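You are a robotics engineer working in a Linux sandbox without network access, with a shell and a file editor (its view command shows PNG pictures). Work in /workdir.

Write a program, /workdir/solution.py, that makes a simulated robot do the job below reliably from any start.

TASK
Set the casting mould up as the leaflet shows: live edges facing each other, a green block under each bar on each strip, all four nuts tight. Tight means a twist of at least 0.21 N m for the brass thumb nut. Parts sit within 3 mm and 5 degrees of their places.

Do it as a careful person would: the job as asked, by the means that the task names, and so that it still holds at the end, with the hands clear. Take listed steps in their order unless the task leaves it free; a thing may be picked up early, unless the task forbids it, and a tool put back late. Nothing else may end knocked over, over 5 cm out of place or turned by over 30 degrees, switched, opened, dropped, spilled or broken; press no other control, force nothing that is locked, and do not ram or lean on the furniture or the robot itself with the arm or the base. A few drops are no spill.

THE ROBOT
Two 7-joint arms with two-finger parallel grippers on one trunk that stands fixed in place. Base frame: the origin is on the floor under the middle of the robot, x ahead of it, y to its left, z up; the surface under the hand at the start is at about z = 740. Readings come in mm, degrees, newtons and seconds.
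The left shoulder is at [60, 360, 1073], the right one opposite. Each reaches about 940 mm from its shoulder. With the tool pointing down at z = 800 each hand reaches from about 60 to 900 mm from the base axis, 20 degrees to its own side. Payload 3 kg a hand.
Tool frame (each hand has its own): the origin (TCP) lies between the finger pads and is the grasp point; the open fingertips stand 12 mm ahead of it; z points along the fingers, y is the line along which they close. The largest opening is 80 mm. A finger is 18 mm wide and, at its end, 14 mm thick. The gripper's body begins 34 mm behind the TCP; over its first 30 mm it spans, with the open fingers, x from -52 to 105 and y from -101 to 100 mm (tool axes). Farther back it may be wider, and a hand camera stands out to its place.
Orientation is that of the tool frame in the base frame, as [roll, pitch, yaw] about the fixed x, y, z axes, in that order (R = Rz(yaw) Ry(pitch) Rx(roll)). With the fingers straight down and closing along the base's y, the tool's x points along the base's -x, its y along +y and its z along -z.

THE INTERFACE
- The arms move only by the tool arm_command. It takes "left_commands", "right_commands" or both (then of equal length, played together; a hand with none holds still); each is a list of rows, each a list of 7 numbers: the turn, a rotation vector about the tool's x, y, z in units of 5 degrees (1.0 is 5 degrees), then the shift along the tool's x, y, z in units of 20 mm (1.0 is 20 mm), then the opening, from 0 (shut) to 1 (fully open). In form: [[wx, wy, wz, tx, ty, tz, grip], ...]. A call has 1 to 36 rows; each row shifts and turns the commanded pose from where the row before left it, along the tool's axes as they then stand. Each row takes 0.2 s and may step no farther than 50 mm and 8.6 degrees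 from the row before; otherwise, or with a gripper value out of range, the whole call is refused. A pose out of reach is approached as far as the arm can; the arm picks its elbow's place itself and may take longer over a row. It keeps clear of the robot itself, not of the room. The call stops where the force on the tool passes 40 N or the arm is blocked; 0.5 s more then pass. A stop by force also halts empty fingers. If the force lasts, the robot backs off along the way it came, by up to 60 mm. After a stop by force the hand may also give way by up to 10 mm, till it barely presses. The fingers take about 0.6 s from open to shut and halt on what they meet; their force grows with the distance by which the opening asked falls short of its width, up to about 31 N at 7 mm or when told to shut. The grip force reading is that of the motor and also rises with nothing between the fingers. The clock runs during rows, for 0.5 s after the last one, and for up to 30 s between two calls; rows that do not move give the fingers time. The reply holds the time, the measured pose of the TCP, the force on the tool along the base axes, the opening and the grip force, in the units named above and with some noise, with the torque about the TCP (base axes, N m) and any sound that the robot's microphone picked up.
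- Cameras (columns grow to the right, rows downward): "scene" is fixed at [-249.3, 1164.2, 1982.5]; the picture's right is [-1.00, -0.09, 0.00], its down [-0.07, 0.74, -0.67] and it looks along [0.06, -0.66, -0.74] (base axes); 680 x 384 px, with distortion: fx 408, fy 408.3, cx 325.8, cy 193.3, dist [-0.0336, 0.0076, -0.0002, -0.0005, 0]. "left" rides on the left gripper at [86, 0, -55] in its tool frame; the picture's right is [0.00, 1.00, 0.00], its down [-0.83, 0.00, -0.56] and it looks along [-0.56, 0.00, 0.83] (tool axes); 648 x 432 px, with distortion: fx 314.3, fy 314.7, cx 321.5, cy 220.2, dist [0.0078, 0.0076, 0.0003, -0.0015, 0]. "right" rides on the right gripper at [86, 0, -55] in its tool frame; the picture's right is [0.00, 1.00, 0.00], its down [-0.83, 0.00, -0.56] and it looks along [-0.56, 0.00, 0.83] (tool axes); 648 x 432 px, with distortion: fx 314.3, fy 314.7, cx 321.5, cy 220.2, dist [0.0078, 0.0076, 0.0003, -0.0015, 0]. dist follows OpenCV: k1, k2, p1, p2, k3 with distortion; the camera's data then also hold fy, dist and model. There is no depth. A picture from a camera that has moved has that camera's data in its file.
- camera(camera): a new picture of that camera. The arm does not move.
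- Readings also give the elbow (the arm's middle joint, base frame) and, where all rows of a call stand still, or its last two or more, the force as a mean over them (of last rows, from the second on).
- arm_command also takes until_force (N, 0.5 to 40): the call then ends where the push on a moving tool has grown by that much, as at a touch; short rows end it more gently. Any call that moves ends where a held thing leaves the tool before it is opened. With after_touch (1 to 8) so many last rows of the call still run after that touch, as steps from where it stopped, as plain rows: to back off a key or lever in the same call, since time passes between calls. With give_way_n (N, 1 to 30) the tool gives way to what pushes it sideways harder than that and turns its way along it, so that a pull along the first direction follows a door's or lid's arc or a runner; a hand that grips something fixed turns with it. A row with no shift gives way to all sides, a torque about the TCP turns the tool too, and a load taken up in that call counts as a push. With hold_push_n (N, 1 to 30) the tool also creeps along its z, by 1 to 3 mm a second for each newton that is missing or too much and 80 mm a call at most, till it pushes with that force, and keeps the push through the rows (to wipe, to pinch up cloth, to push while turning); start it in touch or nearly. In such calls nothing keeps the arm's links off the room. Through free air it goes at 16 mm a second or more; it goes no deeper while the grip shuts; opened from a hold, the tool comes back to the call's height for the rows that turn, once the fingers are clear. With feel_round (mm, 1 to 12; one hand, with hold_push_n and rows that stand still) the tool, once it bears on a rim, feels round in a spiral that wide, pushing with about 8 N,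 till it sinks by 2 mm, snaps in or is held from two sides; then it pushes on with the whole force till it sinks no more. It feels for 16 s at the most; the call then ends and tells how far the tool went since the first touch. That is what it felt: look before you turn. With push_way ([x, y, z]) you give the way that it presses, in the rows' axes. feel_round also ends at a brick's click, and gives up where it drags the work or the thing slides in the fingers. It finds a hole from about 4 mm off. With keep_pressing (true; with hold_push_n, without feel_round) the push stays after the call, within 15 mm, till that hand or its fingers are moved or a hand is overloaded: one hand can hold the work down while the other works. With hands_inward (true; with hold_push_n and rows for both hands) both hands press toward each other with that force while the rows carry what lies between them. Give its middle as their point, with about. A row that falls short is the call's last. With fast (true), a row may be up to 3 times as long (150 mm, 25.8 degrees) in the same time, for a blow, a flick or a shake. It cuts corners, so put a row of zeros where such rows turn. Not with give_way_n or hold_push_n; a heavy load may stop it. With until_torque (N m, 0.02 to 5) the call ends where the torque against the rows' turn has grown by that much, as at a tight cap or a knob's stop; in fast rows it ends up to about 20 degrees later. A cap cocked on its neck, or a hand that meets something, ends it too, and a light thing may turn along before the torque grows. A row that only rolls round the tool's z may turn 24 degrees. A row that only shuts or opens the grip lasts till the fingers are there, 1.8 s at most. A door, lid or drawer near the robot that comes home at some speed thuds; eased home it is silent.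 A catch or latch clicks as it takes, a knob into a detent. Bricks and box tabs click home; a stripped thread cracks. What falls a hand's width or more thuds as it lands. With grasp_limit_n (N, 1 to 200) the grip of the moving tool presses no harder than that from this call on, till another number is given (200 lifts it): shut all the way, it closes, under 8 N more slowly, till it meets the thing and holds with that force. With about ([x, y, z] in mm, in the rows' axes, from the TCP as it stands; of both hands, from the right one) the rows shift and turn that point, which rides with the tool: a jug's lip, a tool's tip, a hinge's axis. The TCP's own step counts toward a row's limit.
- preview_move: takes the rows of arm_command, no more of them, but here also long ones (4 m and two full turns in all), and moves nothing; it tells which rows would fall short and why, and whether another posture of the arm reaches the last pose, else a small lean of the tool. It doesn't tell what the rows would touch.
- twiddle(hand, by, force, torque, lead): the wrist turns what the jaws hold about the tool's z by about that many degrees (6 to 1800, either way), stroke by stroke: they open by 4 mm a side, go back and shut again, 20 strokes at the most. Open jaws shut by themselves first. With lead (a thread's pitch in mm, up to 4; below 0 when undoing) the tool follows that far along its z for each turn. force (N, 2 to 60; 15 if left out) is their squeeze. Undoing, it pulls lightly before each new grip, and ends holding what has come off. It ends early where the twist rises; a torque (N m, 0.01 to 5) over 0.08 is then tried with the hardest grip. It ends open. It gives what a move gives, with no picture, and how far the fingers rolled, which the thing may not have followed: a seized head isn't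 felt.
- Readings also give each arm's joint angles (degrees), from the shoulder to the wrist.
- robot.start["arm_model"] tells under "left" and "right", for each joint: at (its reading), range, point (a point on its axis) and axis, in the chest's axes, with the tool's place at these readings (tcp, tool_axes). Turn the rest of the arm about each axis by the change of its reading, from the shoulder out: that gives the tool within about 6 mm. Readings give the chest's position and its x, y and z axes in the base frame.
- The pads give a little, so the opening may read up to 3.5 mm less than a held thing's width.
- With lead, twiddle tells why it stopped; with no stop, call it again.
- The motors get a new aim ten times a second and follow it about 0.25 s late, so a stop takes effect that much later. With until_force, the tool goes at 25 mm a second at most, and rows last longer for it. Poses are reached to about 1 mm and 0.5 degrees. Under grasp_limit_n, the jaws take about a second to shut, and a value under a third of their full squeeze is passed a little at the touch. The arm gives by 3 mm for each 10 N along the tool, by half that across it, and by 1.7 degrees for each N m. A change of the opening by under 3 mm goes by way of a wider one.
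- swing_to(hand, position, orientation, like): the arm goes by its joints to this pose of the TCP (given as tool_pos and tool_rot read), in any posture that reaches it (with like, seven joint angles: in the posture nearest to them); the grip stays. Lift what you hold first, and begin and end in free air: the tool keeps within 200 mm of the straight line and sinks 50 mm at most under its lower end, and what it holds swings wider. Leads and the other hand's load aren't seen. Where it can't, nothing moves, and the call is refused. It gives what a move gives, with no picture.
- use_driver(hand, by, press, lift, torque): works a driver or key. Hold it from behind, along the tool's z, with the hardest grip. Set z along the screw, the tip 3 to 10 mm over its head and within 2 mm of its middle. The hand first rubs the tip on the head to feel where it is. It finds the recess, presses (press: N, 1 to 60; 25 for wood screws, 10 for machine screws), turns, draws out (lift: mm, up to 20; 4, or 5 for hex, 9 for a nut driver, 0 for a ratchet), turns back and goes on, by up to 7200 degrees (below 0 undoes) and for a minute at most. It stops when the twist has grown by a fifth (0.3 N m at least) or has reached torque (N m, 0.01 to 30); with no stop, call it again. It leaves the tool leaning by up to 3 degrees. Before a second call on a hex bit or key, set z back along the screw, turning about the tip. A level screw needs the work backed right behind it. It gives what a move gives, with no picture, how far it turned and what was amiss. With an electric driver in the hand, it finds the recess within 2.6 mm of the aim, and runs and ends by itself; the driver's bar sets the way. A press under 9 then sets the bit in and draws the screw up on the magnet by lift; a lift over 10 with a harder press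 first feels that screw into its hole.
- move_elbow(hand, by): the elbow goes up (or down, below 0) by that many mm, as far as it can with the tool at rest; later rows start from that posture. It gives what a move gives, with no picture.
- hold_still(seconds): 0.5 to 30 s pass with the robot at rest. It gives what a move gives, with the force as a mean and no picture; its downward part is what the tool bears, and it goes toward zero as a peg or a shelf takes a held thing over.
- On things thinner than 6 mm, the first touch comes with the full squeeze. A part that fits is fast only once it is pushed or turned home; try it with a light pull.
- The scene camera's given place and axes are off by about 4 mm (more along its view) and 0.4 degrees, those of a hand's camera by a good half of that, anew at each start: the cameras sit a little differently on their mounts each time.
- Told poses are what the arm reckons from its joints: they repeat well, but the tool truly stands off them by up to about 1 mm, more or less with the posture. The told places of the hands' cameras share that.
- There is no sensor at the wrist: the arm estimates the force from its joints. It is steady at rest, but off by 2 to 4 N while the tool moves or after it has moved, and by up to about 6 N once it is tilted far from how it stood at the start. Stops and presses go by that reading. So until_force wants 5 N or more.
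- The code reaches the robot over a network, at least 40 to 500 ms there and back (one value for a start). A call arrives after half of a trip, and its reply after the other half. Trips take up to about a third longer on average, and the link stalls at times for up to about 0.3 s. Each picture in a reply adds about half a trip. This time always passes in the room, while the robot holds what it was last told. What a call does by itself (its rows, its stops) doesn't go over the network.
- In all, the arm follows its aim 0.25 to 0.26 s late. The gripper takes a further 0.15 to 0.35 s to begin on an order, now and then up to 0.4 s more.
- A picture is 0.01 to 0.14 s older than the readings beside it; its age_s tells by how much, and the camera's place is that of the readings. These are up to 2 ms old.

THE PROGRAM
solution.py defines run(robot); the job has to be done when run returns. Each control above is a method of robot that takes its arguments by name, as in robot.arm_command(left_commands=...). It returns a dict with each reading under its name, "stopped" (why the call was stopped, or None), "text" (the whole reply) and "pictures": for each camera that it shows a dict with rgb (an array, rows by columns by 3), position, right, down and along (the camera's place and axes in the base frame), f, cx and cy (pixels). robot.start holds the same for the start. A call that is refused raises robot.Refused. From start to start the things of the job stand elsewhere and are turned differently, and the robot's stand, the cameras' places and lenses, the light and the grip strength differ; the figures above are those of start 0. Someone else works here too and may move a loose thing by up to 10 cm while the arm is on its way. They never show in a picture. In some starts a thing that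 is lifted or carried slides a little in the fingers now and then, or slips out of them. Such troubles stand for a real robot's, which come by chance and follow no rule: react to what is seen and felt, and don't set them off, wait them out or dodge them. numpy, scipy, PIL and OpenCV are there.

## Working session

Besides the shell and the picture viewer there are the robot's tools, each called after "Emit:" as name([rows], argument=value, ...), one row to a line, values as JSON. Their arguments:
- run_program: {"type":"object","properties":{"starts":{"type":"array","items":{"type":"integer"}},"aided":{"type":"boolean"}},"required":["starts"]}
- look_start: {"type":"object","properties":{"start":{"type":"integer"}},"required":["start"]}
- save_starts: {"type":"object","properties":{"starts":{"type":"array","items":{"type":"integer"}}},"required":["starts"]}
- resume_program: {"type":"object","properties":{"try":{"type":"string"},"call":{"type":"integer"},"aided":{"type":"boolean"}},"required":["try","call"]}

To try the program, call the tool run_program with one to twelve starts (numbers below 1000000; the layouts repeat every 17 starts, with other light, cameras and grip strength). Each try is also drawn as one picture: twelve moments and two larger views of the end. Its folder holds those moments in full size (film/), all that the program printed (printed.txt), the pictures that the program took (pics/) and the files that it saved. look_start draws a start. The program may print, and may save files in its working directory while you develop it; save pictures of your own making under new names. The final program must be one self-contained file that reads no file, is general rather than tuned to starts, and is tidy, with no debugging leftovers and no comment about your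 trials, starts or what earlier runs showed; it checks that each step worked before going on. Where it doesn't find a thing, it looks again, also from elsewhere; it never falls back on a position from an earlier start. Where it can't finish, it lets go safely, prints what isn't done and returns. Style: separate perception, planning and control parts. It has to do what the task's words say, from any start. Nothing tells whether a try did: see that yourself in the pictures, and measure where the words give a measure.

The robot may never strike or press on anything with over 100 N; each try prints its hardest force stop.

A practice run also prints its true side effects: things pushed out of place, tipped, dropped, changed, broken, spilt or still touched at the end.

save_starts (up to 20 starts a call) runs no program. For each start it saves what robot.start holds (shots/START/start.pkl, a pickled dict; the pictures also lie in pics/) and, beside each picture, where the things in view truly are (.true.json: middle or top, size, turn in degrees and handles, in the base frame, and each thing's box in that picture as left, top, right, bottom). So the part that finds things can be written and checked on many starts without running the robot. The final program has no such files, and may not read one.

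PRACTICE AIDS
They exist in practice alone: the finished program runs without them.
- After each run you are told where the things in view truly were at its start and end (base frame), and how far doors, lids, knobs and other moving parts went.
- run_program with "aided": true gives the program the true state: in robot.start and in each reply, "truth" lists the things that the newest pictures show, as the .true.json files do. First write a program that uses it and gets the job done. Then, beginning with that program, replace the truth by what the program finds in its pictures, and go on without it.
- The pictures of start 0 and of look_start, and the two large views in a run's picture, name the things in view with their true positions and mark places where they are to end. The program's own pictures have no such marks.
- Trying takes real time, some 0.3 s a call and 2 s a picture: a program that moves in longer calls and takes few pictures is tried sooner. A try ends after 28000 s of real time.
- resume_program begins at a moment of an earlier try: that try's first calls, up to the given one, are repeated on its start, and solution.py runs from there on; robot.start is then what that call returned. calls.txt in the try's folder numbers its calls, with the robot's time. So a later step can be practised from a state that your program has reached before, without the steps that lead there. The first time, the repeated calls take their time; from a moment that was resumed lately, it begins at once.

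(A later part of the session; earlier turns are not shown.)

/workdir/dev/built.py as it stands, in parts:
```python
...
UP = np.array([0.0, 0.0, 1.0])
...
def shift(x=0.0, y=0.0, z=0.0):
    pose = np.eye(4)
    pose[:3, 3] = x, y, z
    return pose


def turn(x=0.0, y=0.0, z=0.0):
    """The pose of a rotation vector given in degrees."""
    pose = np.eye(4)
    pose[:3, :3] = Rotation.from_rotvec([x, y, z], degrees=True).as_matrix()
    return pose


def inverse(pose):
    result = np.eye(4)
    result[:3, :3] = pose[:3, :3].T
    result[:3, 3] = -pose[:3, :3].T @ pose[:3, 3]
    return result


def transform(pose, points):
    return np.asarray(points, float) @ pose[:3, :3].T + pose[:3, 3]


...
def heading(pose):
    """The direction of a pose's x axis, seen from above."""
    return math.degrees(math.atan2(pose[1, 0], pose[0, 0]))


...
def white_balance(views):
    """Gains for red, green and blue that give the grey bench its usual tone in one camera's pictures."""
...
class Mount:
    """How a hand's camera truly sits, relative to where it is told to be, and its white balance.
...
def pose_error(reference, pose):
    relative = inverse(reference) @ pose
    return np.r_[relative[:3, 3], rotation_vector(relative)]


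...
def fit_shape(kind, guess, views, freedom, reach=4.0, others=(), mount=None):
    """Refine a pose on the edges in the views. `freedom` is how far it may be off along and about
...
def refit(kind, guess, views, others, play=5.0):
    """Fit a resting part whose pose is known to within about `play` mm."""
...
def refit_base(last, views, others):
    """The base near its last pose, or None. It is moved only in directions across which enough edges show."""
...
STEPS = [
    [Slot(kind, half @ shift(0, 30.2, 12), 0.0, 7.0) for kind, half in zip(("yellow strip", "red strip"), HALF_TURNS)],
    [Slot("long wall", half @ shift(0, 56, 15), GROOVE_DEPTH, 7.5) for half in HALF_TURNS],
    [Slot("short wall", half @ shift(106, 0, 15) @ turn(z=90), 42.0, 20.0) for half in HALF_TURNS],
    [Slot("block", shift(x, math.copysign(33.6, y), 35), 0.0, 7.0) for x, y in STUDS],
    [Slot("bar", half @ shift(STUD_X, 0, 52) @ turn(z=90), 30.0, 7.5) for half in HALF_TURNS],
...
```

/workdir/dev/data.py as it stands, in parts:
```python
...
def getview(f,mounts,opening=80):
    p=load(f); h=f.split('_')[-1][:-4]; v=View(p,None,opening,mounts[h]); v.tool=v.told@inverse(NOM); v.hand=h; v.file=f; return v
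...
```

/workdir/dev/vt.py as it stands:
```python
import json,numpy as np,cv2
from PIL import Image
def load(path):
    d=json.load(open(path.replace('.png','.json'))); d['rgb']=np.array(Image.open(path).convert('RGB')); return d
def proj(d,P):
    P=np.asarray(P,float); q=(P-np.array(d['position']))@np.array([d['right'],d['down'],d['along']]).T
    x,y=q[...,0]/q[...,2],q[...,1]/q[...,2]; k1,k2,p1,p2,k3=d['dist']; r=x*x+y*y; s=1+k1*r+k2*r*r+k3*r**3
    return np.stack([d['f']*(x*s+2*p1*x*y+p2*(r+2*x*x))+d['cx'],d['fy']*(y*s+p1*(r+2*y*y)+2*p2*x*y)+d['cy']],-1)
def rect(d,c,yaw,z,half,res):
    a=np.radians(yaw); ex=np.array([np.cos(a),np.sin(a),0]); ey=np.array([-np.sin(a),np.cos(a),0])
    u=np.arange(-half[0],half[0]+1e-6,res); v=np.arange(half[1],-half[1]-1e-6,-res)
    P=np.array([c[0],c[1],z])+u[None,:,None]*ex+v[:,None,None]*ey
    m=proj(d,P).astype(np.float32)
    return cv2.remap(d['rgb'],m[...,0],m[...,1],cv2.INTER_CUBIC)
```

View /workdir/runs/034_start107/film.png

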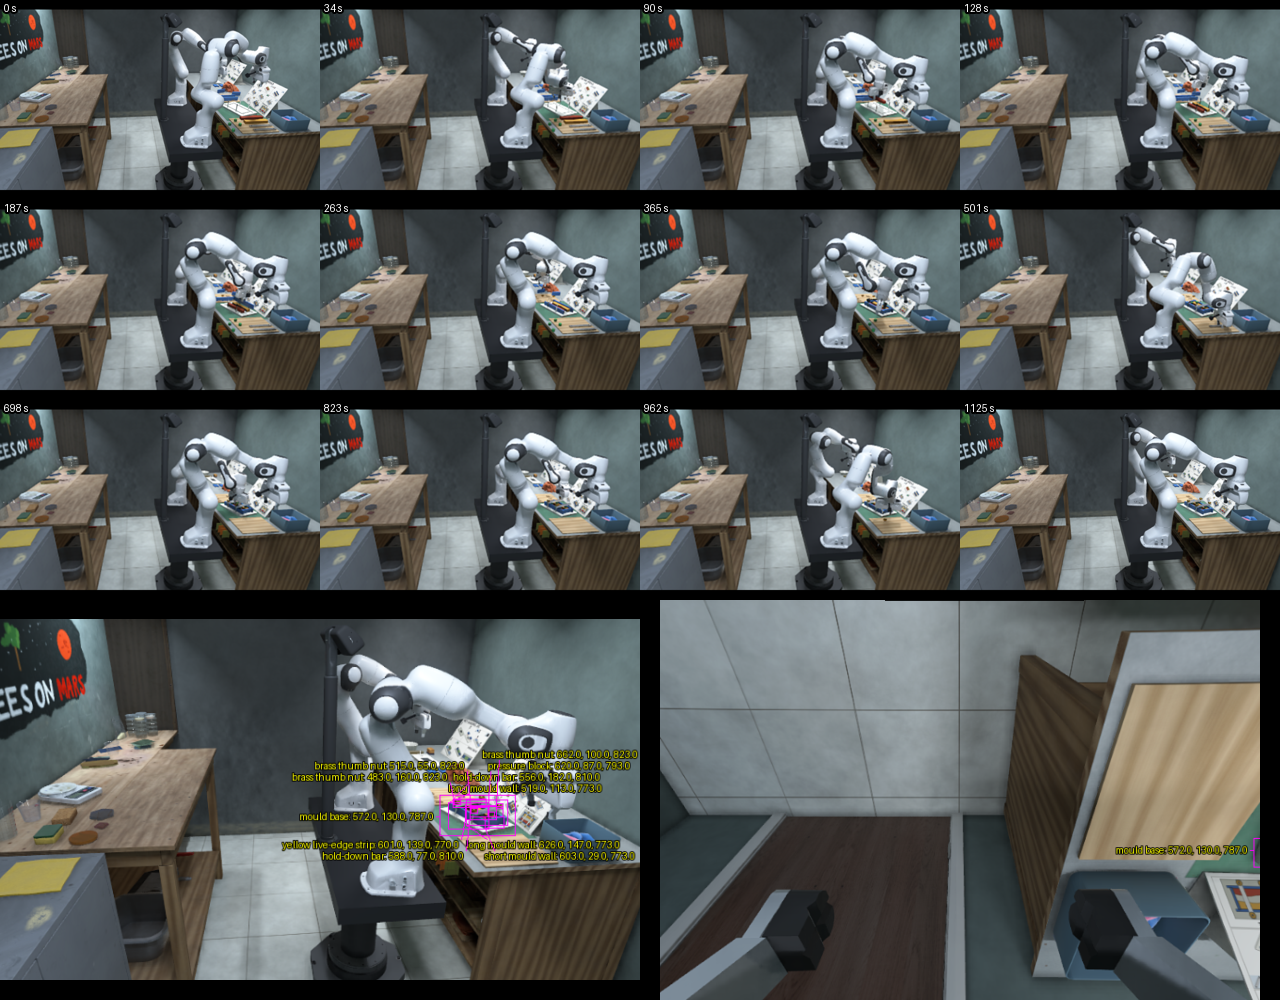

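```bash
cd /workdir; ls runs/034_start107 runs/034_start107/film; tail -3 runs/034_start107/calls.txt | cut -c1-300; ls runs/034_start107/pics | tail -5; python3 -c "
from PIL import Image
print(Image.open('runs/034_start107/film.png').size)"
```

```text
runs/034_start107:
calls.txt
film
film.png
pics
printed.txt
solution.py

runs/034_start107/film:
00_0s.png
01_34s.png
02_90s.png
03_128s.png
04_187s.png
05_263s.png
06_365s.png
07_501s.png
08_698s.png
09_823s.png
10_962s.png
11_1125s.png
636 1121.5 s camera
637 1121.8 s preview_move
638 1124.7 s arm_command
673_left.png
689_left.json
689_left.png
692_left.json
692_left.png
(1280, 1000)
```

```bash
cd /workdir/dev; cat > sheet.py <<'E'
import sys,glob,os
from PIL import Image,ImageDraw
runs=sorted(glob.glob(f'../runs/{sys.argv[1]}_start*'))
for h in range(0,len(runs),6):
    S=Image.new('RGB',(3*648,2*432))
    for i,r in enumerate(runs[h:h+6]):
        p=sorted(glob.glob(r+'/pics/*.png'),key=lambda f:int(os.path.basename(f).split('_')[0]))[-2]
        im=Image.open(p).convert('RGB'); ImageDraw.Draw(im).text((5,5),r[-8:],fill=(255,255,0)); S.paste(im,(i%3*648,i//3*432))
    S.save(f'/tmp/sheet{h//6}.png')
E
python3 sheet.py 034
cat > /tmp/end034.txt <<'E'
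100 base 580 -75 -93|L 636 -79 773 -93|S 575 -182 773 177|R 550 -73 770 87|B 582 -20 810 177|L 524 -73 773 87|S 584 30 773 -3|Y 610 -76 770 -93|B 578 -131 810 177|K 543 -129 793|K 615 -22 793|K 611 -133 793|N 660 -25 823|N 500 -126 823|N 654 -134 823|N 506 -17 823
101 base 593 81 -93|L 537 83 773 87|S 599 187 773 177|R 563 82 770 87|B 596 136 810 -3|L 649 77 773 -93|S 587 -26 773 177|Y 624 80 770 -93|B 591 26 810 177|K 563 137 793|K 557 27 793|K 624 23 793|N 668 22 823|N 519 139 823|N 514 29 823
102 base 631 50 -90|L 575 50 773 90|S 631 156 773 0|R 601 50 770 90|B 631 -4 810 -180|L 687 50 773 -90|S 631 -56 773 0|Y 661 51 770 -90|B 631 106 810 180|K 665 105 793|K 598 106 793|K 665 -4 793|K 598 -4 793|N 554 -5 823|N 708 105 823|N 554 105 823
103 base 531 -27 -90|L 587 -26 773 -90|S 532 80 773 180|R 501 -27 770 90|B 531 28 810 180|L 475 -26 773 90|S 530 -132 773 180|Y 561 -27 770 -90|B 530 -81 810 -180|K 496 -82 793|K 565 -81 793|N 608 -82 823|N 608 28 823|N 454 29 823|N 454 -81 823
104 base 634 -7 -93|L 578 -4 773 88|S 630 -113 773 178|R 605 -6 770 88|B 637 48 810 178|L 690 -9 773 -93|S 639 100 773 177|Y 664 -8 770 -93|B 632 -62 810 177|K 603 50 793|K 672 47 793|K 599 -59 793|K 667 -62 793|N 714 45 823|N 709 -65 823|N 555 -58 823
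105 base 527 28 -89|L 471 27 773 91|S 525 133 773 -179|R 497 26 770 91|B 528 -27 810 -178|L 583 29 773 -89|S 529 -78 773 -179|Y 557 28 770 -89|B 526 83 810 1|K 492 81 793|K 494 -28 793|K 562 -26 793|K 559 83 793|N 605 -25 823|N 451 -29 823|N 603 84 823
106 base 701 0 -89|L 645 -1 773 91|S 704 -105 773 -179|R 673 -1 770 90|B 702 -54 810 -179|L 757 2 773 -89|S 698 107 773 1|Y 731 1 770 -88|B 699 56 810 -179|K 732 57 793|K 736 -53 793|K 666 54 793|K 669 -54 793|N 780 -53 823|N 626 -57 823|N 777 57 823
107 base 572 130 107|L 519 113 773 107|S 542 232 773 17|R 544 121 770 107|B 556 182 810 -163|L 626 147 773 -73|S 603 29 773 17|Y 601 139 770 -73|B 588 77 810 -163|K 588 193 793|K 525 173 793|K 557 67 793|K 620 87 793|N 483 160 823|N 662 100 823|N 515 55 823
108 base 436 74 159|L 416 22 773 159|S 535 35 773 -111|R 425 45 770 159|B 487 53 810 -111|L 457 126 773 -21|S 337 113 773 69|Y 447 103 770 -21|B 385 94 810 69|K 373 62 793|K 475 22 793|K 500 85 793|K 398 125 793|N 413 165 823|N 459 -18 823|N 357 22 823
109 base 529 80 167|L 517 26 773 167|S 426 104 773 -103|R 521 51 770 167|B 583 68 810 -103|L 542 135 773 -13|S 633 56 773 -103|Y 535 109 770 -13|B 476 93 810 -103|K 469 60 793|K 484 125 793|N 493 168 823|N 566 -7 823|N 600 143 823|N 458 18 823
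110 base 518 34 94|L 462 30 773 94|S 526 -72 773 -176|R 488 33 770 94|B 514 89 810 4|L 574 37 773 -86|S 511 140 773 -176|Y 548 36 770 -86|B 522 -21 810 4|K 555 -18 793|K 481 86 793|K 549 91 793|K 489 -23 793|N 445 -26 823|N 591 94 823|N 437 84 823
111 base 553 175 -91|L 497 176 773 89|S 550 68 773 179|R 523 175 770 88|B 553 229 810 178|L 609 173 773 -92|S 556 280 773 -2|Y 583 174 770 -92|B 550 121 810 -2|K 585 120 793|K 587 229 793|K 518 121 793|K 520 231 793|N 477 232 823|N 628 118 823|N 631 228 823
E
cat > chk.py <<'E'
import sys,numpy as np
P={'L':(0,56,773),'S':(106,0,773),'R':(0,30.2,770),'Y':(0,30.2,770),'B':(55,0,810),'K':(55,33.6,793),'N':(55,77,823.3)}
for line in open(sys.argv[1]):
    f=line.strip().split('|'); n,_,bx,by,ba=f[0].split(); a=np.radians(float(ba)); R=np.array([[np.cos(a),np.sin(a)],[-np.sin(a),np.cos(a)]])
    w={};wa=0
    for t in f[1:]:
        k,*v=t.split(); v=list(map(float,v)); p=R@(np.array(v[:2])-(float(bx),float(by)))
        w[k]=max(w.get(k,0),np.linalg.norm(np.r_[np.abs(p),v[2]]-P[k]))
        if len(v)>3:
            want=(0 if p[1]>0 else 180) if k in 'LRY' else 90; per=360 if k in 'LRY' else 180
            wa=max(wa,abs((v[3]-float(ba)-want+per/2)%per-per/2))
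    print(n,len(f)-1,'parts; worst mm',{k:round(float(x),1) for k,x in w.items()},'worst deg',wa)
E
python3 chk.py /tmp/end034.txt
```

```text
100 15 parts; worst mm {'L': 1.1, 'S': 1.8, 'R': 0.4, 'B': 1.4, 'Y': 0.6, 'K': 1.4, 'N': 1.0} worst deg 0
101 14 parts; worst mm {'L': 1.1, 'S': 1.2, 'R': 0.6, 'B': 0.9, 'Y': 1.0, 'K': 1.4, 'N': 1.4} worst deg 0
102 15 parts; worst mm {'L': 0.0, 'S': 0.0, 'R': 0.2, 'B': 1.0, 'Y': 1.0, 'K': 1.2, 'N': 0.3} worst deg 0
103 14 parts; worst mm {'L': 1.0, 'S': 1.4, 'R': 0.2, 'B': 1.4, 'Y': 0.2, 'K': 1.4, 'N': 1.0} worst deg 0
104 15 parts; worst mm {'L': 0.9, 'S': 1.6, 'R': 1.3, 'B': 0.9, 'Y': 0.6, 'K': 2.9, 'N': 1.4} worst deg 1.0
105 15 parts; worst mm {'L': 0.0, 'S': 1.0, 'R': 1.5, 'B': 0.0, 'Y': 0.6, 'K': 1.5, 'N': 0.7} worst deg 1.0
106 15 parts; worst mm {'L': 1.0, 'S': 1.5, 'R': 2.2, 'B': 1.4, 'Y': 0.5, 'K': 2.2, 'N': 1.3} worst deg 1.0
107 15 parts; worst mm {'L': 0.8, 'S': 1.2, 'R': 0.9, 'B': 0.6, 'Y': 0.2, 'K': 1.2, 'N': 0.8} worst deg 0
108 15 parts; worst mm {'L': 1.0, 'S': 1.0, 'R': 0.8, 'B': 1.3, 'Y': 0.8, 'K': 1.3, 'N': 1.0} worst deg 0
109 14 parts; worst mm {'L': 0.8, 'S': 0.7, 'R': 1.3, 'B': 0.9, 'Y': 0.9, 'K': 1.2, 'N': 0.9} worst deg 0
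110 15 parts; worst mm {'L': 0.9, 'S': 0.7, 'R': 1.1, 'B': 0.2, 'Y': 0.2, 'K': 1.3, 'N': 0.7} worst deg 0
111 15 parts; worst mm {'L': 1.0, 'S': 1.5, 'R': 0.6, 'B': 2.3, 'Y': 0.5, 'K': 0.9, 'N': 1.3} worst deg 1.0
```

View /tmp/sheet0.png

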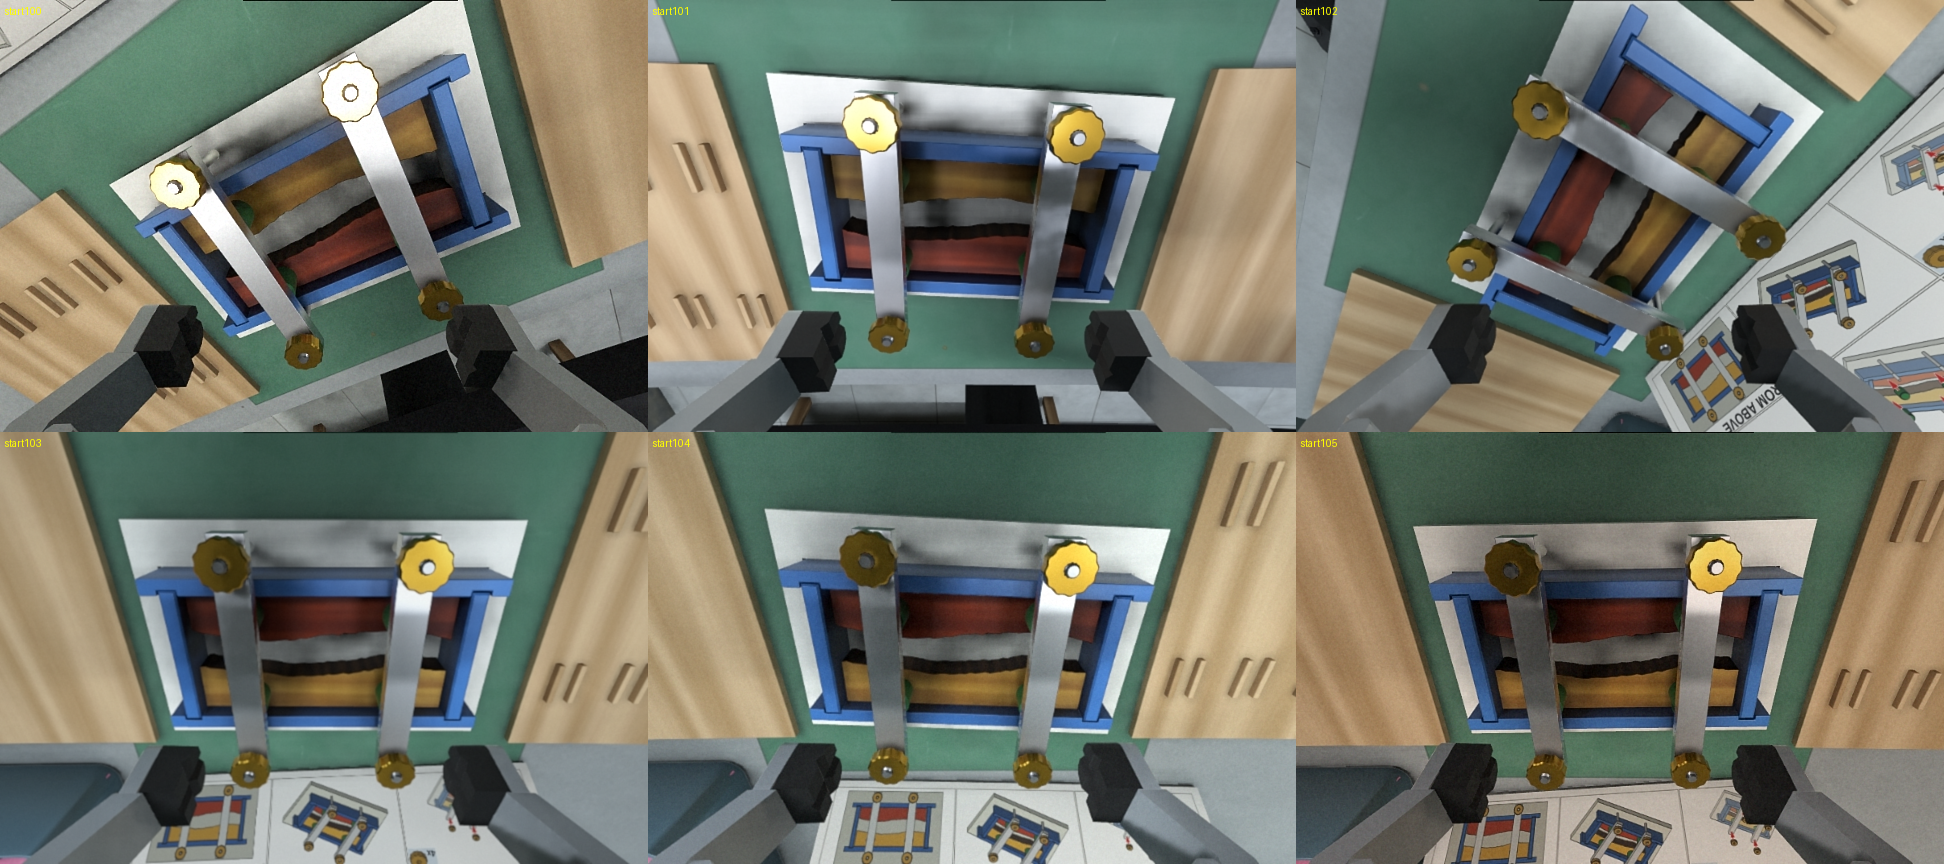

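View /tmp/sheet1.png

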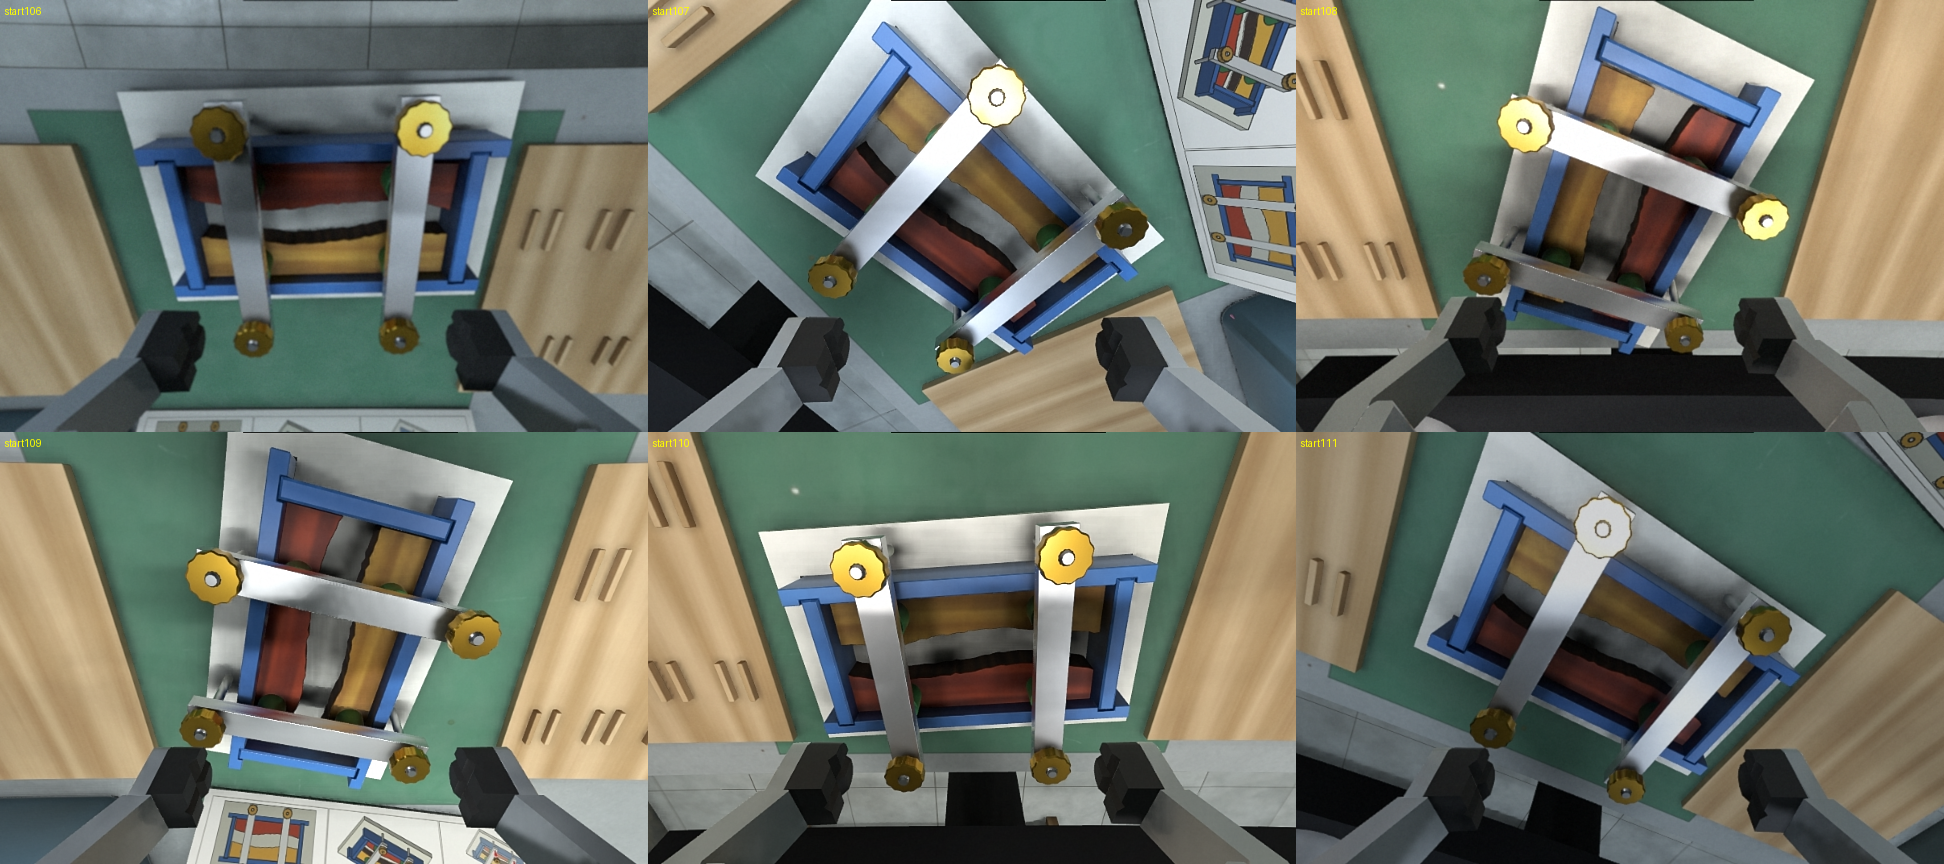

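```bash
cd /workdir/dev; cat data.py; grep -n "class View" -A42 ../src/20_vision.py; grep -n "class Mount" -A14 ../src/20_vision.py; grep -n "^def fit_shape" -A8 ../src/20_vision.py; grep -n "^def refit(" -A12 ../src/30_search.py; cat ../runs/034_start106/pics/$(ls ../runs/034_start106/pics | grep json | tail -1); grep -c . ../runs/034_start106/calls.txt; head -5 ../runs/034_start106/calls.txt
```

```text
import sys,glob,json,os; sys.path.insert(0,'/workdir/dev')
os.environ['OMP_NUM_THREADS']='1'; os.environ['OPENBLAS_NUM_THREADS']='1'
from built import *
from vt import load
from PIL import Image
np.set_printoptions(precision=2,suppress=True,linewidth=160)
KN={'brass thumb nut':'nut','hold-down bar':'bar','long mould wall':'long wall','short mould wall':'short wall','mould base':'base','pressure block':'block','red live-edge strip':'red strip','yellow live-edge strip':'yellow strip'}
NOM=shift(85.7,0,-54.2); NOM[:3,:3]=np.array([[0,1,0],[-0.8265,0,-0.5629],[-0.5629,0,0.8265]]).T
SURV={int(d.split('start')[1]):d for d in glob.glob('/workdir/runs/00[89]_start*')}
def getview(f,mounts,opening=80):
    p=load(f); h=f.split('_')[-1][:-4]; v=View(p,None,opening,mounts[h]); v.tool=v.told@inverse(NOM); v.hand=h; v.file=f; return v
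def survey(s):
    d=SURV[s]; mounts={'left':Mount(),'right':Mount()}
    vs=[getview(f,mounts) for f in sorted(glob.glob(d+'/pics/*.png')) if 'scene' not in f and '/000' not in f]
    T=[]
    for t in json.load(open(d+'/truth.json')):
        if t['name'] in KN:
            P=shift(*t['centre'])@turn(z=t['yaw']); k=KN[t['name']]
            if k=='base': P[2,3]=758
            T.append((k,P,t['tilt']))
    return vs,mounts,T
def overlay(v,things,scale=2,crop=None,clear=False):
    im=v.pixels.copy()
    if clear: im[v.clear<0.5]=im[v.clear<0.5]//2+np.array([100,0,0],np.uint8)
    im=cv2.resize(im,None,fx=scale,fy=scale,interpolation=cv2.INTER_CUBIC)
    for k,P in things:
        pts=visible_edges(k,P,v,[])[0]
        if len(pts):
            for u in v.project(transform(P,pts))[0]: cv2.circle(im,(int((u[0]+.5)*scale),int((u[1]+.5)*scale)),1,(255,0,255),-1)
    if crop is not None:
        u=v.project(crop[0])[0]*scale; h=int(crop[1]*scale); im=cv2.getRectSubPix(im,(2*h,2*h),(float(u[0]),float(u[1])))
    return im
def sheet(ims,cols,out='/tmp/m0.png'):
    h=max(i.shape[0] for i in ims); w=max(i.shape[1] for i in ims); W=np.zeros((h*((len(ims)+cols-1)//cols),w*cols,3),np.uint8)
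    for n,i in enumerate(ims): W[n//cols*h:n//cols*h+i.shape[0],n%cols*w:n%cols*w+i.shape[1]]=i
    Image.fromarray(W).save(out)
81:class View:
82-    """A picture of a hand camera with the tool's pose and opening at that moment."""
83-
84-    def __init__(self, picture, tool, opening, mount):
85-        self.pixels = np.asarray(picture["rgb"], np.uint8)
86-        self.height, self.width = self.pixels.shape[:2]
87-        self.focal = np.array([picture["f"], picture.get("fy", picture["f"])], float)
88-        self.centre = np.array([picture["cx"], picture["cy"]], float)
89-        self.distortion = np.asarray(picture.get("dist", np.zeros(5)), float)
90-        self.told = shift(*(picture["position"] + mount.bias))
91-        axes = np.array([picture["right"], picture["down"], picture["along"]], float).T
92-        self.told[:3, :3] = Rotation.from_matrix(axes).as_matrix()
93-        self.tool, self.opening, self.mount = tool, opening, mount
94-        self._colours, self._clear = {}, {}
95-
96-    @functools.cached_property
97-    def rgb(self):
98-        return np.minimum(self.pixels * self.mount.gains, 255 * self.mount.gains.min()).astype(np.float32)
99-
100-    @property
101-    def pose(self):
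102-        return self.told @ self.mount.correction
103-
104-    @property
105-    def eye(self):
106-        return self.pose[:3, 3]
107-
108-    def colour(self, kind):
109-        if kind not in self._colours:
110-            self._colours[kind] = colour_map(self.rgb, kind).astype(np.float32)
111-        return self._colours[kind]
112-
113-    def project(self, points):
114-        """Pixels and depths of points given in the base frame."""
115-        local = transform(inverse(self.pose), points)
116-        depth = np.maximum(local[..., 2], 1.0)
117-        x, y = np.clip(local[..., 0] / depth, -4, 4), np.clip(local[..., 1] / depth, -4, 4)
118-        k1, k2, p1, p2, k3 = self.distortion
119-        r2 = x * x + y * y
120-        capped = np.minimum(r2, 2.0)
121-        scale = 1 + capped * (k1 + capped * (k2 + capped * k3))
122-        bent = np.stack([x * scale + 2 * p1 * x * y + p2 * (r2 + 2 * x * x),
123-                         y * scale + 2 * p2 * x * y + p1 * (r2 + 2 * y * y)], axis=-1)
72:class Mount:
73-    """How a hand's camera truly sits, relative to where it is told to be, and its white balance.
74-    `bias` is added to all places that its arm tells, so that both arms agree."""
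75-    correction: np.ndarray = field(default_factory=lambda: np.eye(4))
76-    calibrated: bool = False
77-    gains: np.ndarray = field(default_factory=lambda: np.ones(3))
78-    bias: np.ndarray = field(default_factory=lambda: np.zeros(3))
79-
80-
81-class View:
82-    """A picture of a hand camera with the tool's pose and opening at that moment."""
83-
84-    def __init__(self, picture, tool, opening, mount):
85-        self.pixels = np.asarray(picture["rgb"], np.uint8)
86-        self.height, self.width = self.pixels.shape[:2]
304:def fit_shape(kind, guess, views, freedom, reach=4.0, others=(), mount=None):
305-    """Refine a pose on the edges in the views. `freedom` is how far it may be off along and about
306-    its own axes. With a mount, that camera's seat on its hand is refined as well."""
307-    pose = guess.copy()
308-    prior = 1.0 / np.r_[freedom, (3.0, 3.0, 3.0, 0.3, 0.3, 0.3) if mount else ()] ** 2
309-    size = len(prior)
310-    tolerance = 0.7 if len(views) == 1 or kind in ROUND else 1.1
311-    reaches = [reach] + [reach * 0.6 ** i for i in range(8) if reach * 0.6 ** i > tolerance + 0.3] + [tolerance + 0.1]
312-    for reach in reaches:
132:def refit(kind, guess, views, others, play=5.0):
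133-    """Fit a resting part whose pose is known to within about `play` mm."""
134-    if kind in ROUND:
135-        freedom = (play, play, play, 8.0, 8.0, 0.01)
136-    elif kind == "base":
137-        freedom = (play, play, 0.5, 0.05, 0.05, play / 2)
138-    elif lying_roll(kind, guess):
139-        freedom = (play, play, play, 6.0, play / 2, play / 2)
140-    else:
141-        freedom = (play, play, play / 2, 1.0, 2.0, play / 2)
142-    return judged(kind, fit_shape(kind, guess, views, freedom, play, others), views, others)
143-
144-
{"position": [756.0, -95.7, 1001.8], "right": [-0.8666, -0.499, 0.0054], "down": [-0.4458, 0.7789, 0.441], "along": [-0.2242, 0.3798, -0.8975], "f": 314.3, "cx": 321.5, "cy": 220.2, "fy": 314.7, "dist": [0.0078, 0.0076, 0.0003, -0.0015, 0], "model": "radial", "age_s": 0.039}726
1 0.3 s preview_move
2 3.6 s arm_command
3 4.1 s preview_move
4 6.9 s arm_command
5 7.3 s camera
```

```bash
cd /workdir/dev; cat > t40.py <<'E'
# follow the parts' places through the inspections of an unaided run
from data import *
import multiprocessing as mp
def one(line):
    n,_,bx,by,ba=line.split('|')[0].split(); d=f'../runs/{RUN}_start{n}'
    B=shift(float(bx),float(by),758)@turn(z=float(ba)); B=B@turn(z=180*(B[0,1]<0))
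    mounts={'left':Mount(),'right':Mount()}
    fs=sorted((f for f in glob.glob(d+'/pics/*.png') if 'scene' not in f and '/000' not in f),key=lambda f:int(os.path.basename(f).split('_')[0]))
    vs=[getview(f,mounts) for f in fs]; out=[f'== {n}']
    for h in mounts: mounts[h].gains=white_balance([v for v in vs[:8] if v.hand==h])
    def aims(v):
        l=transform(inverse(v.told),(B[:3,3]+20*UP)[None])[0]; return np.linalg.norm(l[:2])<LIM and min(abs(np.linalg.norm(l)-250),abs(np.linalg.norm(l)-300))<8
    LIM=60
    B0=fit_shape('base',shift(*START.get(n,B[:2,3]),758)@turn(z=heading(B)),vs[8:11],(5,5,.6,.05,.05,3),8.0).pose
    for h in ('right','left'):
        own=[v for v in vs[:14] if v.hand==h]
        fit_shape('base',B0,own,(5,5,0.6,0.05,0.05,3),8.0,mount=mounts[h]); mounts[h].calibrated=True
    pairs=[(a,b) for a,b in zip(vs[14:],vs[15:]) if aims(a) and aims(b) and a.hand==b.hand]
    for pr in pairs:
        things=[]; f=refit_base(B,pr,[])
        if not f: continue
        P=f.pose; row=os.path.basename(pr[0].file)[:5]
        slots=[s for st in STEPS[:5] for s in st]
        present=[s for s in slots if refit(s.kind,P@s.pose,pr,[('base',P)],3.0).score>0.45]
        f=refit_base(P,pr,[(s.kind,P@s.pose) for s in present]); P=f.pose if f else P
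        for s in present:
            if s.kind not in KINDS: continue
            r=refit(s.kind,P@s.pose,pr,[('base',P)]+[(q.kind,P@q.pose) for q in present if q is not s],3.0); e=pose_error(P@s.pose,r.pose)
            if r.score>.5: row+=f' | {s.kind[:3]} {e[0]:+.1f} {e[1]:+.1f} {e[5]:+.1f}'
        out.append(row+f'  ({len(present)})')
    return '\n'.join(out)
RUN=sys.argv[1]; KINDS=os.environ.get('KINDS','red strip,yellow strip,long wall').split(','); START={'106':(826,1)}
lines=[l for l in open(f'/tmp/end{RUN}.txt') if len(sys.argv)<3 or l.split()[0] in sys.argv[2:]]
with mp.Pool(2) as p:
    for o in p.imap(one,lines): print(o,flush=True)
E
time python3 t40.py 034 2>&1 | cut -c1-170
```

```text
== 100
111_r | yel -1.9 +0.3 -0.3 | red +0.5 +0.2 -0.2  (2)
172_r | yel -1.8 +0.5 -0.1 | red +1.2 -0.3 +0.0 | lon +2.1 +1.0 -0.0 | lon +0.9 -0.3 +0.1  (4)
215_r | yel -2.0 +0.6 -0.1 | red +0.8 -0.2 +0.2 | lon -0.4 +1.0 +0.0 | lon +0.7 -0.3 +0.1  (4)
249_r | yel -1.6 +0.1 -0.1 | red +0.2 +0.5 +0.1 | lon -0.4 +0.4 -0.0 | lon +0.7 -0.2 +0.1  (4)
300_l | yel -1.5 -0.2 -0.2 | red +0.1 +0.4 +0.1 | lon +0.7 +0.4 +0.1 | lon -0.7 +0.2 +0.0  (5)
400_l | yel -1.6 -0.4 -0.2 | red +0.1 +0.5 +0.1 | lon +0.6 +0.1 +0.0 | lon -0.6 +0.2 -0.0  (9)
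473_r | lon +0.6 +0.6 +0.0 | lon -0.3 +0.4 -0.1  (5)
758_r | red +0.7 +0.5 +0.0 | lon +0.3 +0.4 +0.0 | lon -0.3 +0.5 +0.1  (6)
== 101
111_r | yel -1.1 +0.7 -0.4 | red -0.3 -0.1 -0.0  (2)
181_l | yel -1.3 +0.2 -0.0 | red -0.1 -0.4 -0.0 | lon +0.6 +0.4 +0.1 | lon -0.6 +0.3 +0.1  (4)
258_l | yel -1.1 +0.2 +0.1 | red -0.3 -0.0 +0.1 | lon +0.4 -0.1 +0.2 | lon -0.3 +0.1 -0.0  (5)
359_r | yel -1.0 +0.1 +0.3 | red -0.3 +0.2 +0.1 | lon +0.0 -0.0 +0.0 | lon +0.0 +0.3 -0.0  (9)
449_l | yel -1.3 +0.1 +0.1 | red -0.2 +0.2 +0.1 | lon +0.4 +0.1 +0.1 | lon -0.4 +0.2 +0.0  (9)
== 102
111_r | yel -0.9 +0.5 -0.1 | red -0.4 -0.0 -0.3  (2)
190_l | yel -1.2 +0.1 -0.3 | red -0.6 -0.1 -0.2 | lon +0.7 +0.5 +0.1 | lon -0.3 -0.2 -0.0  (4)
240_l | yel -0.7 +0.2 +0.0 | red -0.6 +0.4 -0.1 | lon +0.4 +0.0 +0.2 | lon -0.9 +0.0 -0.2  (5)
355_l | yel -0.7 +0.1 +0.1 | red -0.6 +0.4 -0.0 | lon +0.4 -0.0 +0.2 | lon -0.8 -0.1 -0.2  (9)
401_r | lon +0.3 +0.4 +0.2 | lon -0.4 -0.1 -0.2  (5)
== 103
116_l | yel -0.1 +0.4 -0.5 | red -0.6 -0.3 +0.2  (2)
176_r | yel -1.4 -0.4 -1.2 | red -0.2 -0.6 +0.2 | lon +0.3 +1.0 +0.1 | lon -0.2 -0.6 +0.1  (4)
231_r | yel -0.0 -0.1 -0.0 | red -0.4 -0.1 +0.3 | lon -0.5 +0.0 +0.0 | lon +0.8 -0.8 +0.1  (4)
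330_r | yel +0.0 -0.0 +0.0 | red -0.5 -0.2 +0.3 | lon -0.4 +0.1 +0.1 | lon +0.8 -0.7 +0.1  (9)
375_r | red -0.4 -0.0 +0.2 | lon -0.7 +0.1 +0.0 | lon +0.8 -0.6 +0.1  (6)
640_r | lon -0.5 +0.3 +0.0 | lon +0.9 -0.8 +0.1  (5)
== 104
112_r | yel -0.6 +0.9 -0.2 | red -0.0 -0.7 +0.2  (2)
175_l | yel -0.3 -0.2 -0.1 | red +0.0 -0.8 +0.2 | lon +0.4 -0.3 -0.1 | lon -0.3 -0.5 +0.1  (4)
225_l | yel -0.3 -0.2 -0.1 | red -0.3 -0.5 +0.4 | lon +0.0 -1.0 -0.0 | lon +0.1 -0.2 +0.1  (5)
333_l | yel -0.2 -0.1 -0.0 | red -0.4 -0.4 +0.3 | lon -0.0 -1.0 -0.0 | lon +0.0 -0.2 +0.1  (9)
381_r | lon -0.1 -0.2 +0.1 | lon +0.5 -0.2 +0.1  (5)
615_r | lon -0.2 -0.2 +0.1 | lon +0.4 -0.4 +0.2  (5)
== 105
135_l | yel +0.3 +0.4 -0.2 | red -0.8 -0.3 +0.1  (2)
193_l | yel +0.4 +0.2 -0.3 | red -0.9 -0.5 -0.1 | lon +1.0 +1.0 -0.2 | lon -0.8 -0.4 -0.1  (4)
246_r | yel +0.1 +0.1 -0.1 | red -0.9 +0.1 +0.0 | lon -0.6 +0.2 -0.1 | lon +0.7 -0.5 +0.0  (5)
346_r | yel -0.1 +0.3 -0.1 | red -0.4 +0.1 +0.1 | lon -0.7 +0.3 -0.1 | lon +0.6 -0.5 -0.0  (9)
391_r | red -0.3 +0.0 -0.1 | lon -0.4 +0.1 -0.0 | lon +0.6 -0.4 +0.1  (6)
628_r | lon -0.4 +0.5 -0.2 | lon +0.4 -0.5 -0.1  (5)
== 106
247_r | yel +0.3 +0.1 +0.1 | red -0.2 -0.3 -0.3  (2)
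314_l | yel +0.1 -0.2 -0.0 | red -0.8 -2.1 -1.9 | lon -0.6 -0.1 -0.2 | lon -0.5 +0.6 -0.3  (4)
363_l | yel +0.3 -0.1 +0.0 | red -1.0 -2.1 -1.7 | lon -0.5 -0.1 +0.0 | lon +0.2 +0.3 -0.0  (5)
494_r | yel +0.4 -0.1 +0.2 | red -0.9 -2.0 -1.8 | lon -0.9 -0.3 -0.1 | lon +0.6 -0.1 -0.0  (9)
538_r | lon +0.5 -0.1 +0.0  (4)
784_r | lon +0.6 -0.1 +0.0  (4)
== 107
109_l | yel -0.3 -0.4 -0.3 | red -0.6 -0.2 +0.3  (2)
212_l | yel +0.1 -0.7 -0.2 | red -0.7 +0.2 +0.2 | lon +0.8 -0.4 -0.2 | lon -0.8 +1.4 -0.0  (4)
262_l | yel -0.0 -0.1 -0.2 | red -0.9 -0.2 +0.3 | lon +0.6 +0.1 -0.3 | lon -1.2 +0.2 -0.1  (5)
365_l | yel -0.1 -0.3 -0.3 | red -0.8 +0.2 +0.3 | lon +0.5 +0.0 -0.3 | lon -1.0 +0.6 -0.1  (9)
411_r | lon -0.1 -0.4 -0.0 | lon -0.4 -0.0 +0.0  (5)
689_l | lon +0.8 +0.9 -0.1 | lon -1.1 -0.0 -0.0  (5)
== 108
114_l | yel -0.1 -0.0 -0.3 | red -0.5 +0.2 -0.1  (2)
172_l | yel -0.0 +1.3 +0.0 | red -0.5 +0.6 +0.1 | lon +0.2 +0.6 -0.0 | lon -0.8 -0.3 +0.1  (4)
223_l | yel -0.2 +1.0 +0.3 | red -0.5 +0.7 +0.1 | lon +0.4 +0.3 -0.0 | lon -0.4 -0.3 +0.0  (5)
322_l | red -0.5 +0.7 +0.0 | lon +0.4 +0.2 +0.0 | lon -0.4 -0.3 -0.0  (8)
== 109
110_r | yel -1.1 -0.4 +0.1 | red +1.5 +0.2 -0.2  (2)
169_l | yel -1.1 -0.5 +0.1 | red +1.0 +0.6 -0.0 | lon +0.7 +0.3 +0.3 | lon -0.3 -0.5 +0.0  (4)
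219_l | yel -0.7 -0.6 +0.1 | red +1.1 +0.3 +0.0 | lon +0.4 -0.3 +0.2 | lon -0.2 -0.3 -0.1  (4)
320_r | yel -0.4 +0.1 +0.2 | lon -0.6 -0.5 +0.1  (6)
421_r | lon -0.6 -0.5 +0.1  (3)
475_l | lon +0.5 -0.1 +0.1  (5)
502_r | lon -0.7 -0.8 +0.0  (3)
749_l | red +1.7 +0.5 +0.4 | lon +0.3 -0.2 +0.3 | lon -0.4 -0.5 -0.1  (6)
== 110
118_r | red +1.2 -0.2 -0.0  (1)
148_r | yel -3.0 +1.1 -0.2 | red +1.1 -0.3 -0.1  (2)
185_l | yel +0.1 -0.2 -0.4 | red +0.8 -0.1 +0.0  (2)
242_l | yel +0.0 -0.1 -0.4 | red +0.3 -0.4 -0.0 | lon +0.6 +0.0 -0.0 | lon +0.5 -0.4 -0.1  (4)
292_l | yel +0.3 -0.4 -0.2 | red +0.7 +0.2 +0.0 | lon +1.0 -0.5 +0.1 | lon -0.5 -0.4 -0.2  (5)
411_l | yel +0.2 -0.4 -0.3 | red +0.5 +0.4 +0.1 | lon +0.7 -0.2 -0.1 | lon -0.5 -0.4 -0.1  (9)
461_r | lon +0.1 -0.9 -0.1  (4)
== 111
115_l | yel -0.2 +0.4 -0.3 | red -0.6 -0.7 +0.1  (2)
171_l | yel -0.5 +0.4 -0.3 | red -0.6 -1.0 -0.0 | lon -0.7 +0.5 -0.2 | lon +0.2 -0.7 +0.0  (4)
221_l | yel -0.1 +0.3 -0.3 | red -0.6 -0.7 +0.0 | lon +0.8 -0.2 -0.1 | lon -0.7 -0.3 +0.2  (5)
334_r | red -0.4 -0.8 +0.2 | lon +0.5 -0.5 -0.1 | lon -0.4 -0.4 +0.2  (8)
382_l | lon +0.8 -0.2 -0.1 | lon -0.7 -0.3 +0.2  (5)
622_l | red -0.5 -0.6 -0.0 | lon +0.9 -0.1 -0.1 | lon -0.5 -0.4 +0.1  (5)
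real	0m38.575s
user	1m5.797s
sys	0m2.786s
```

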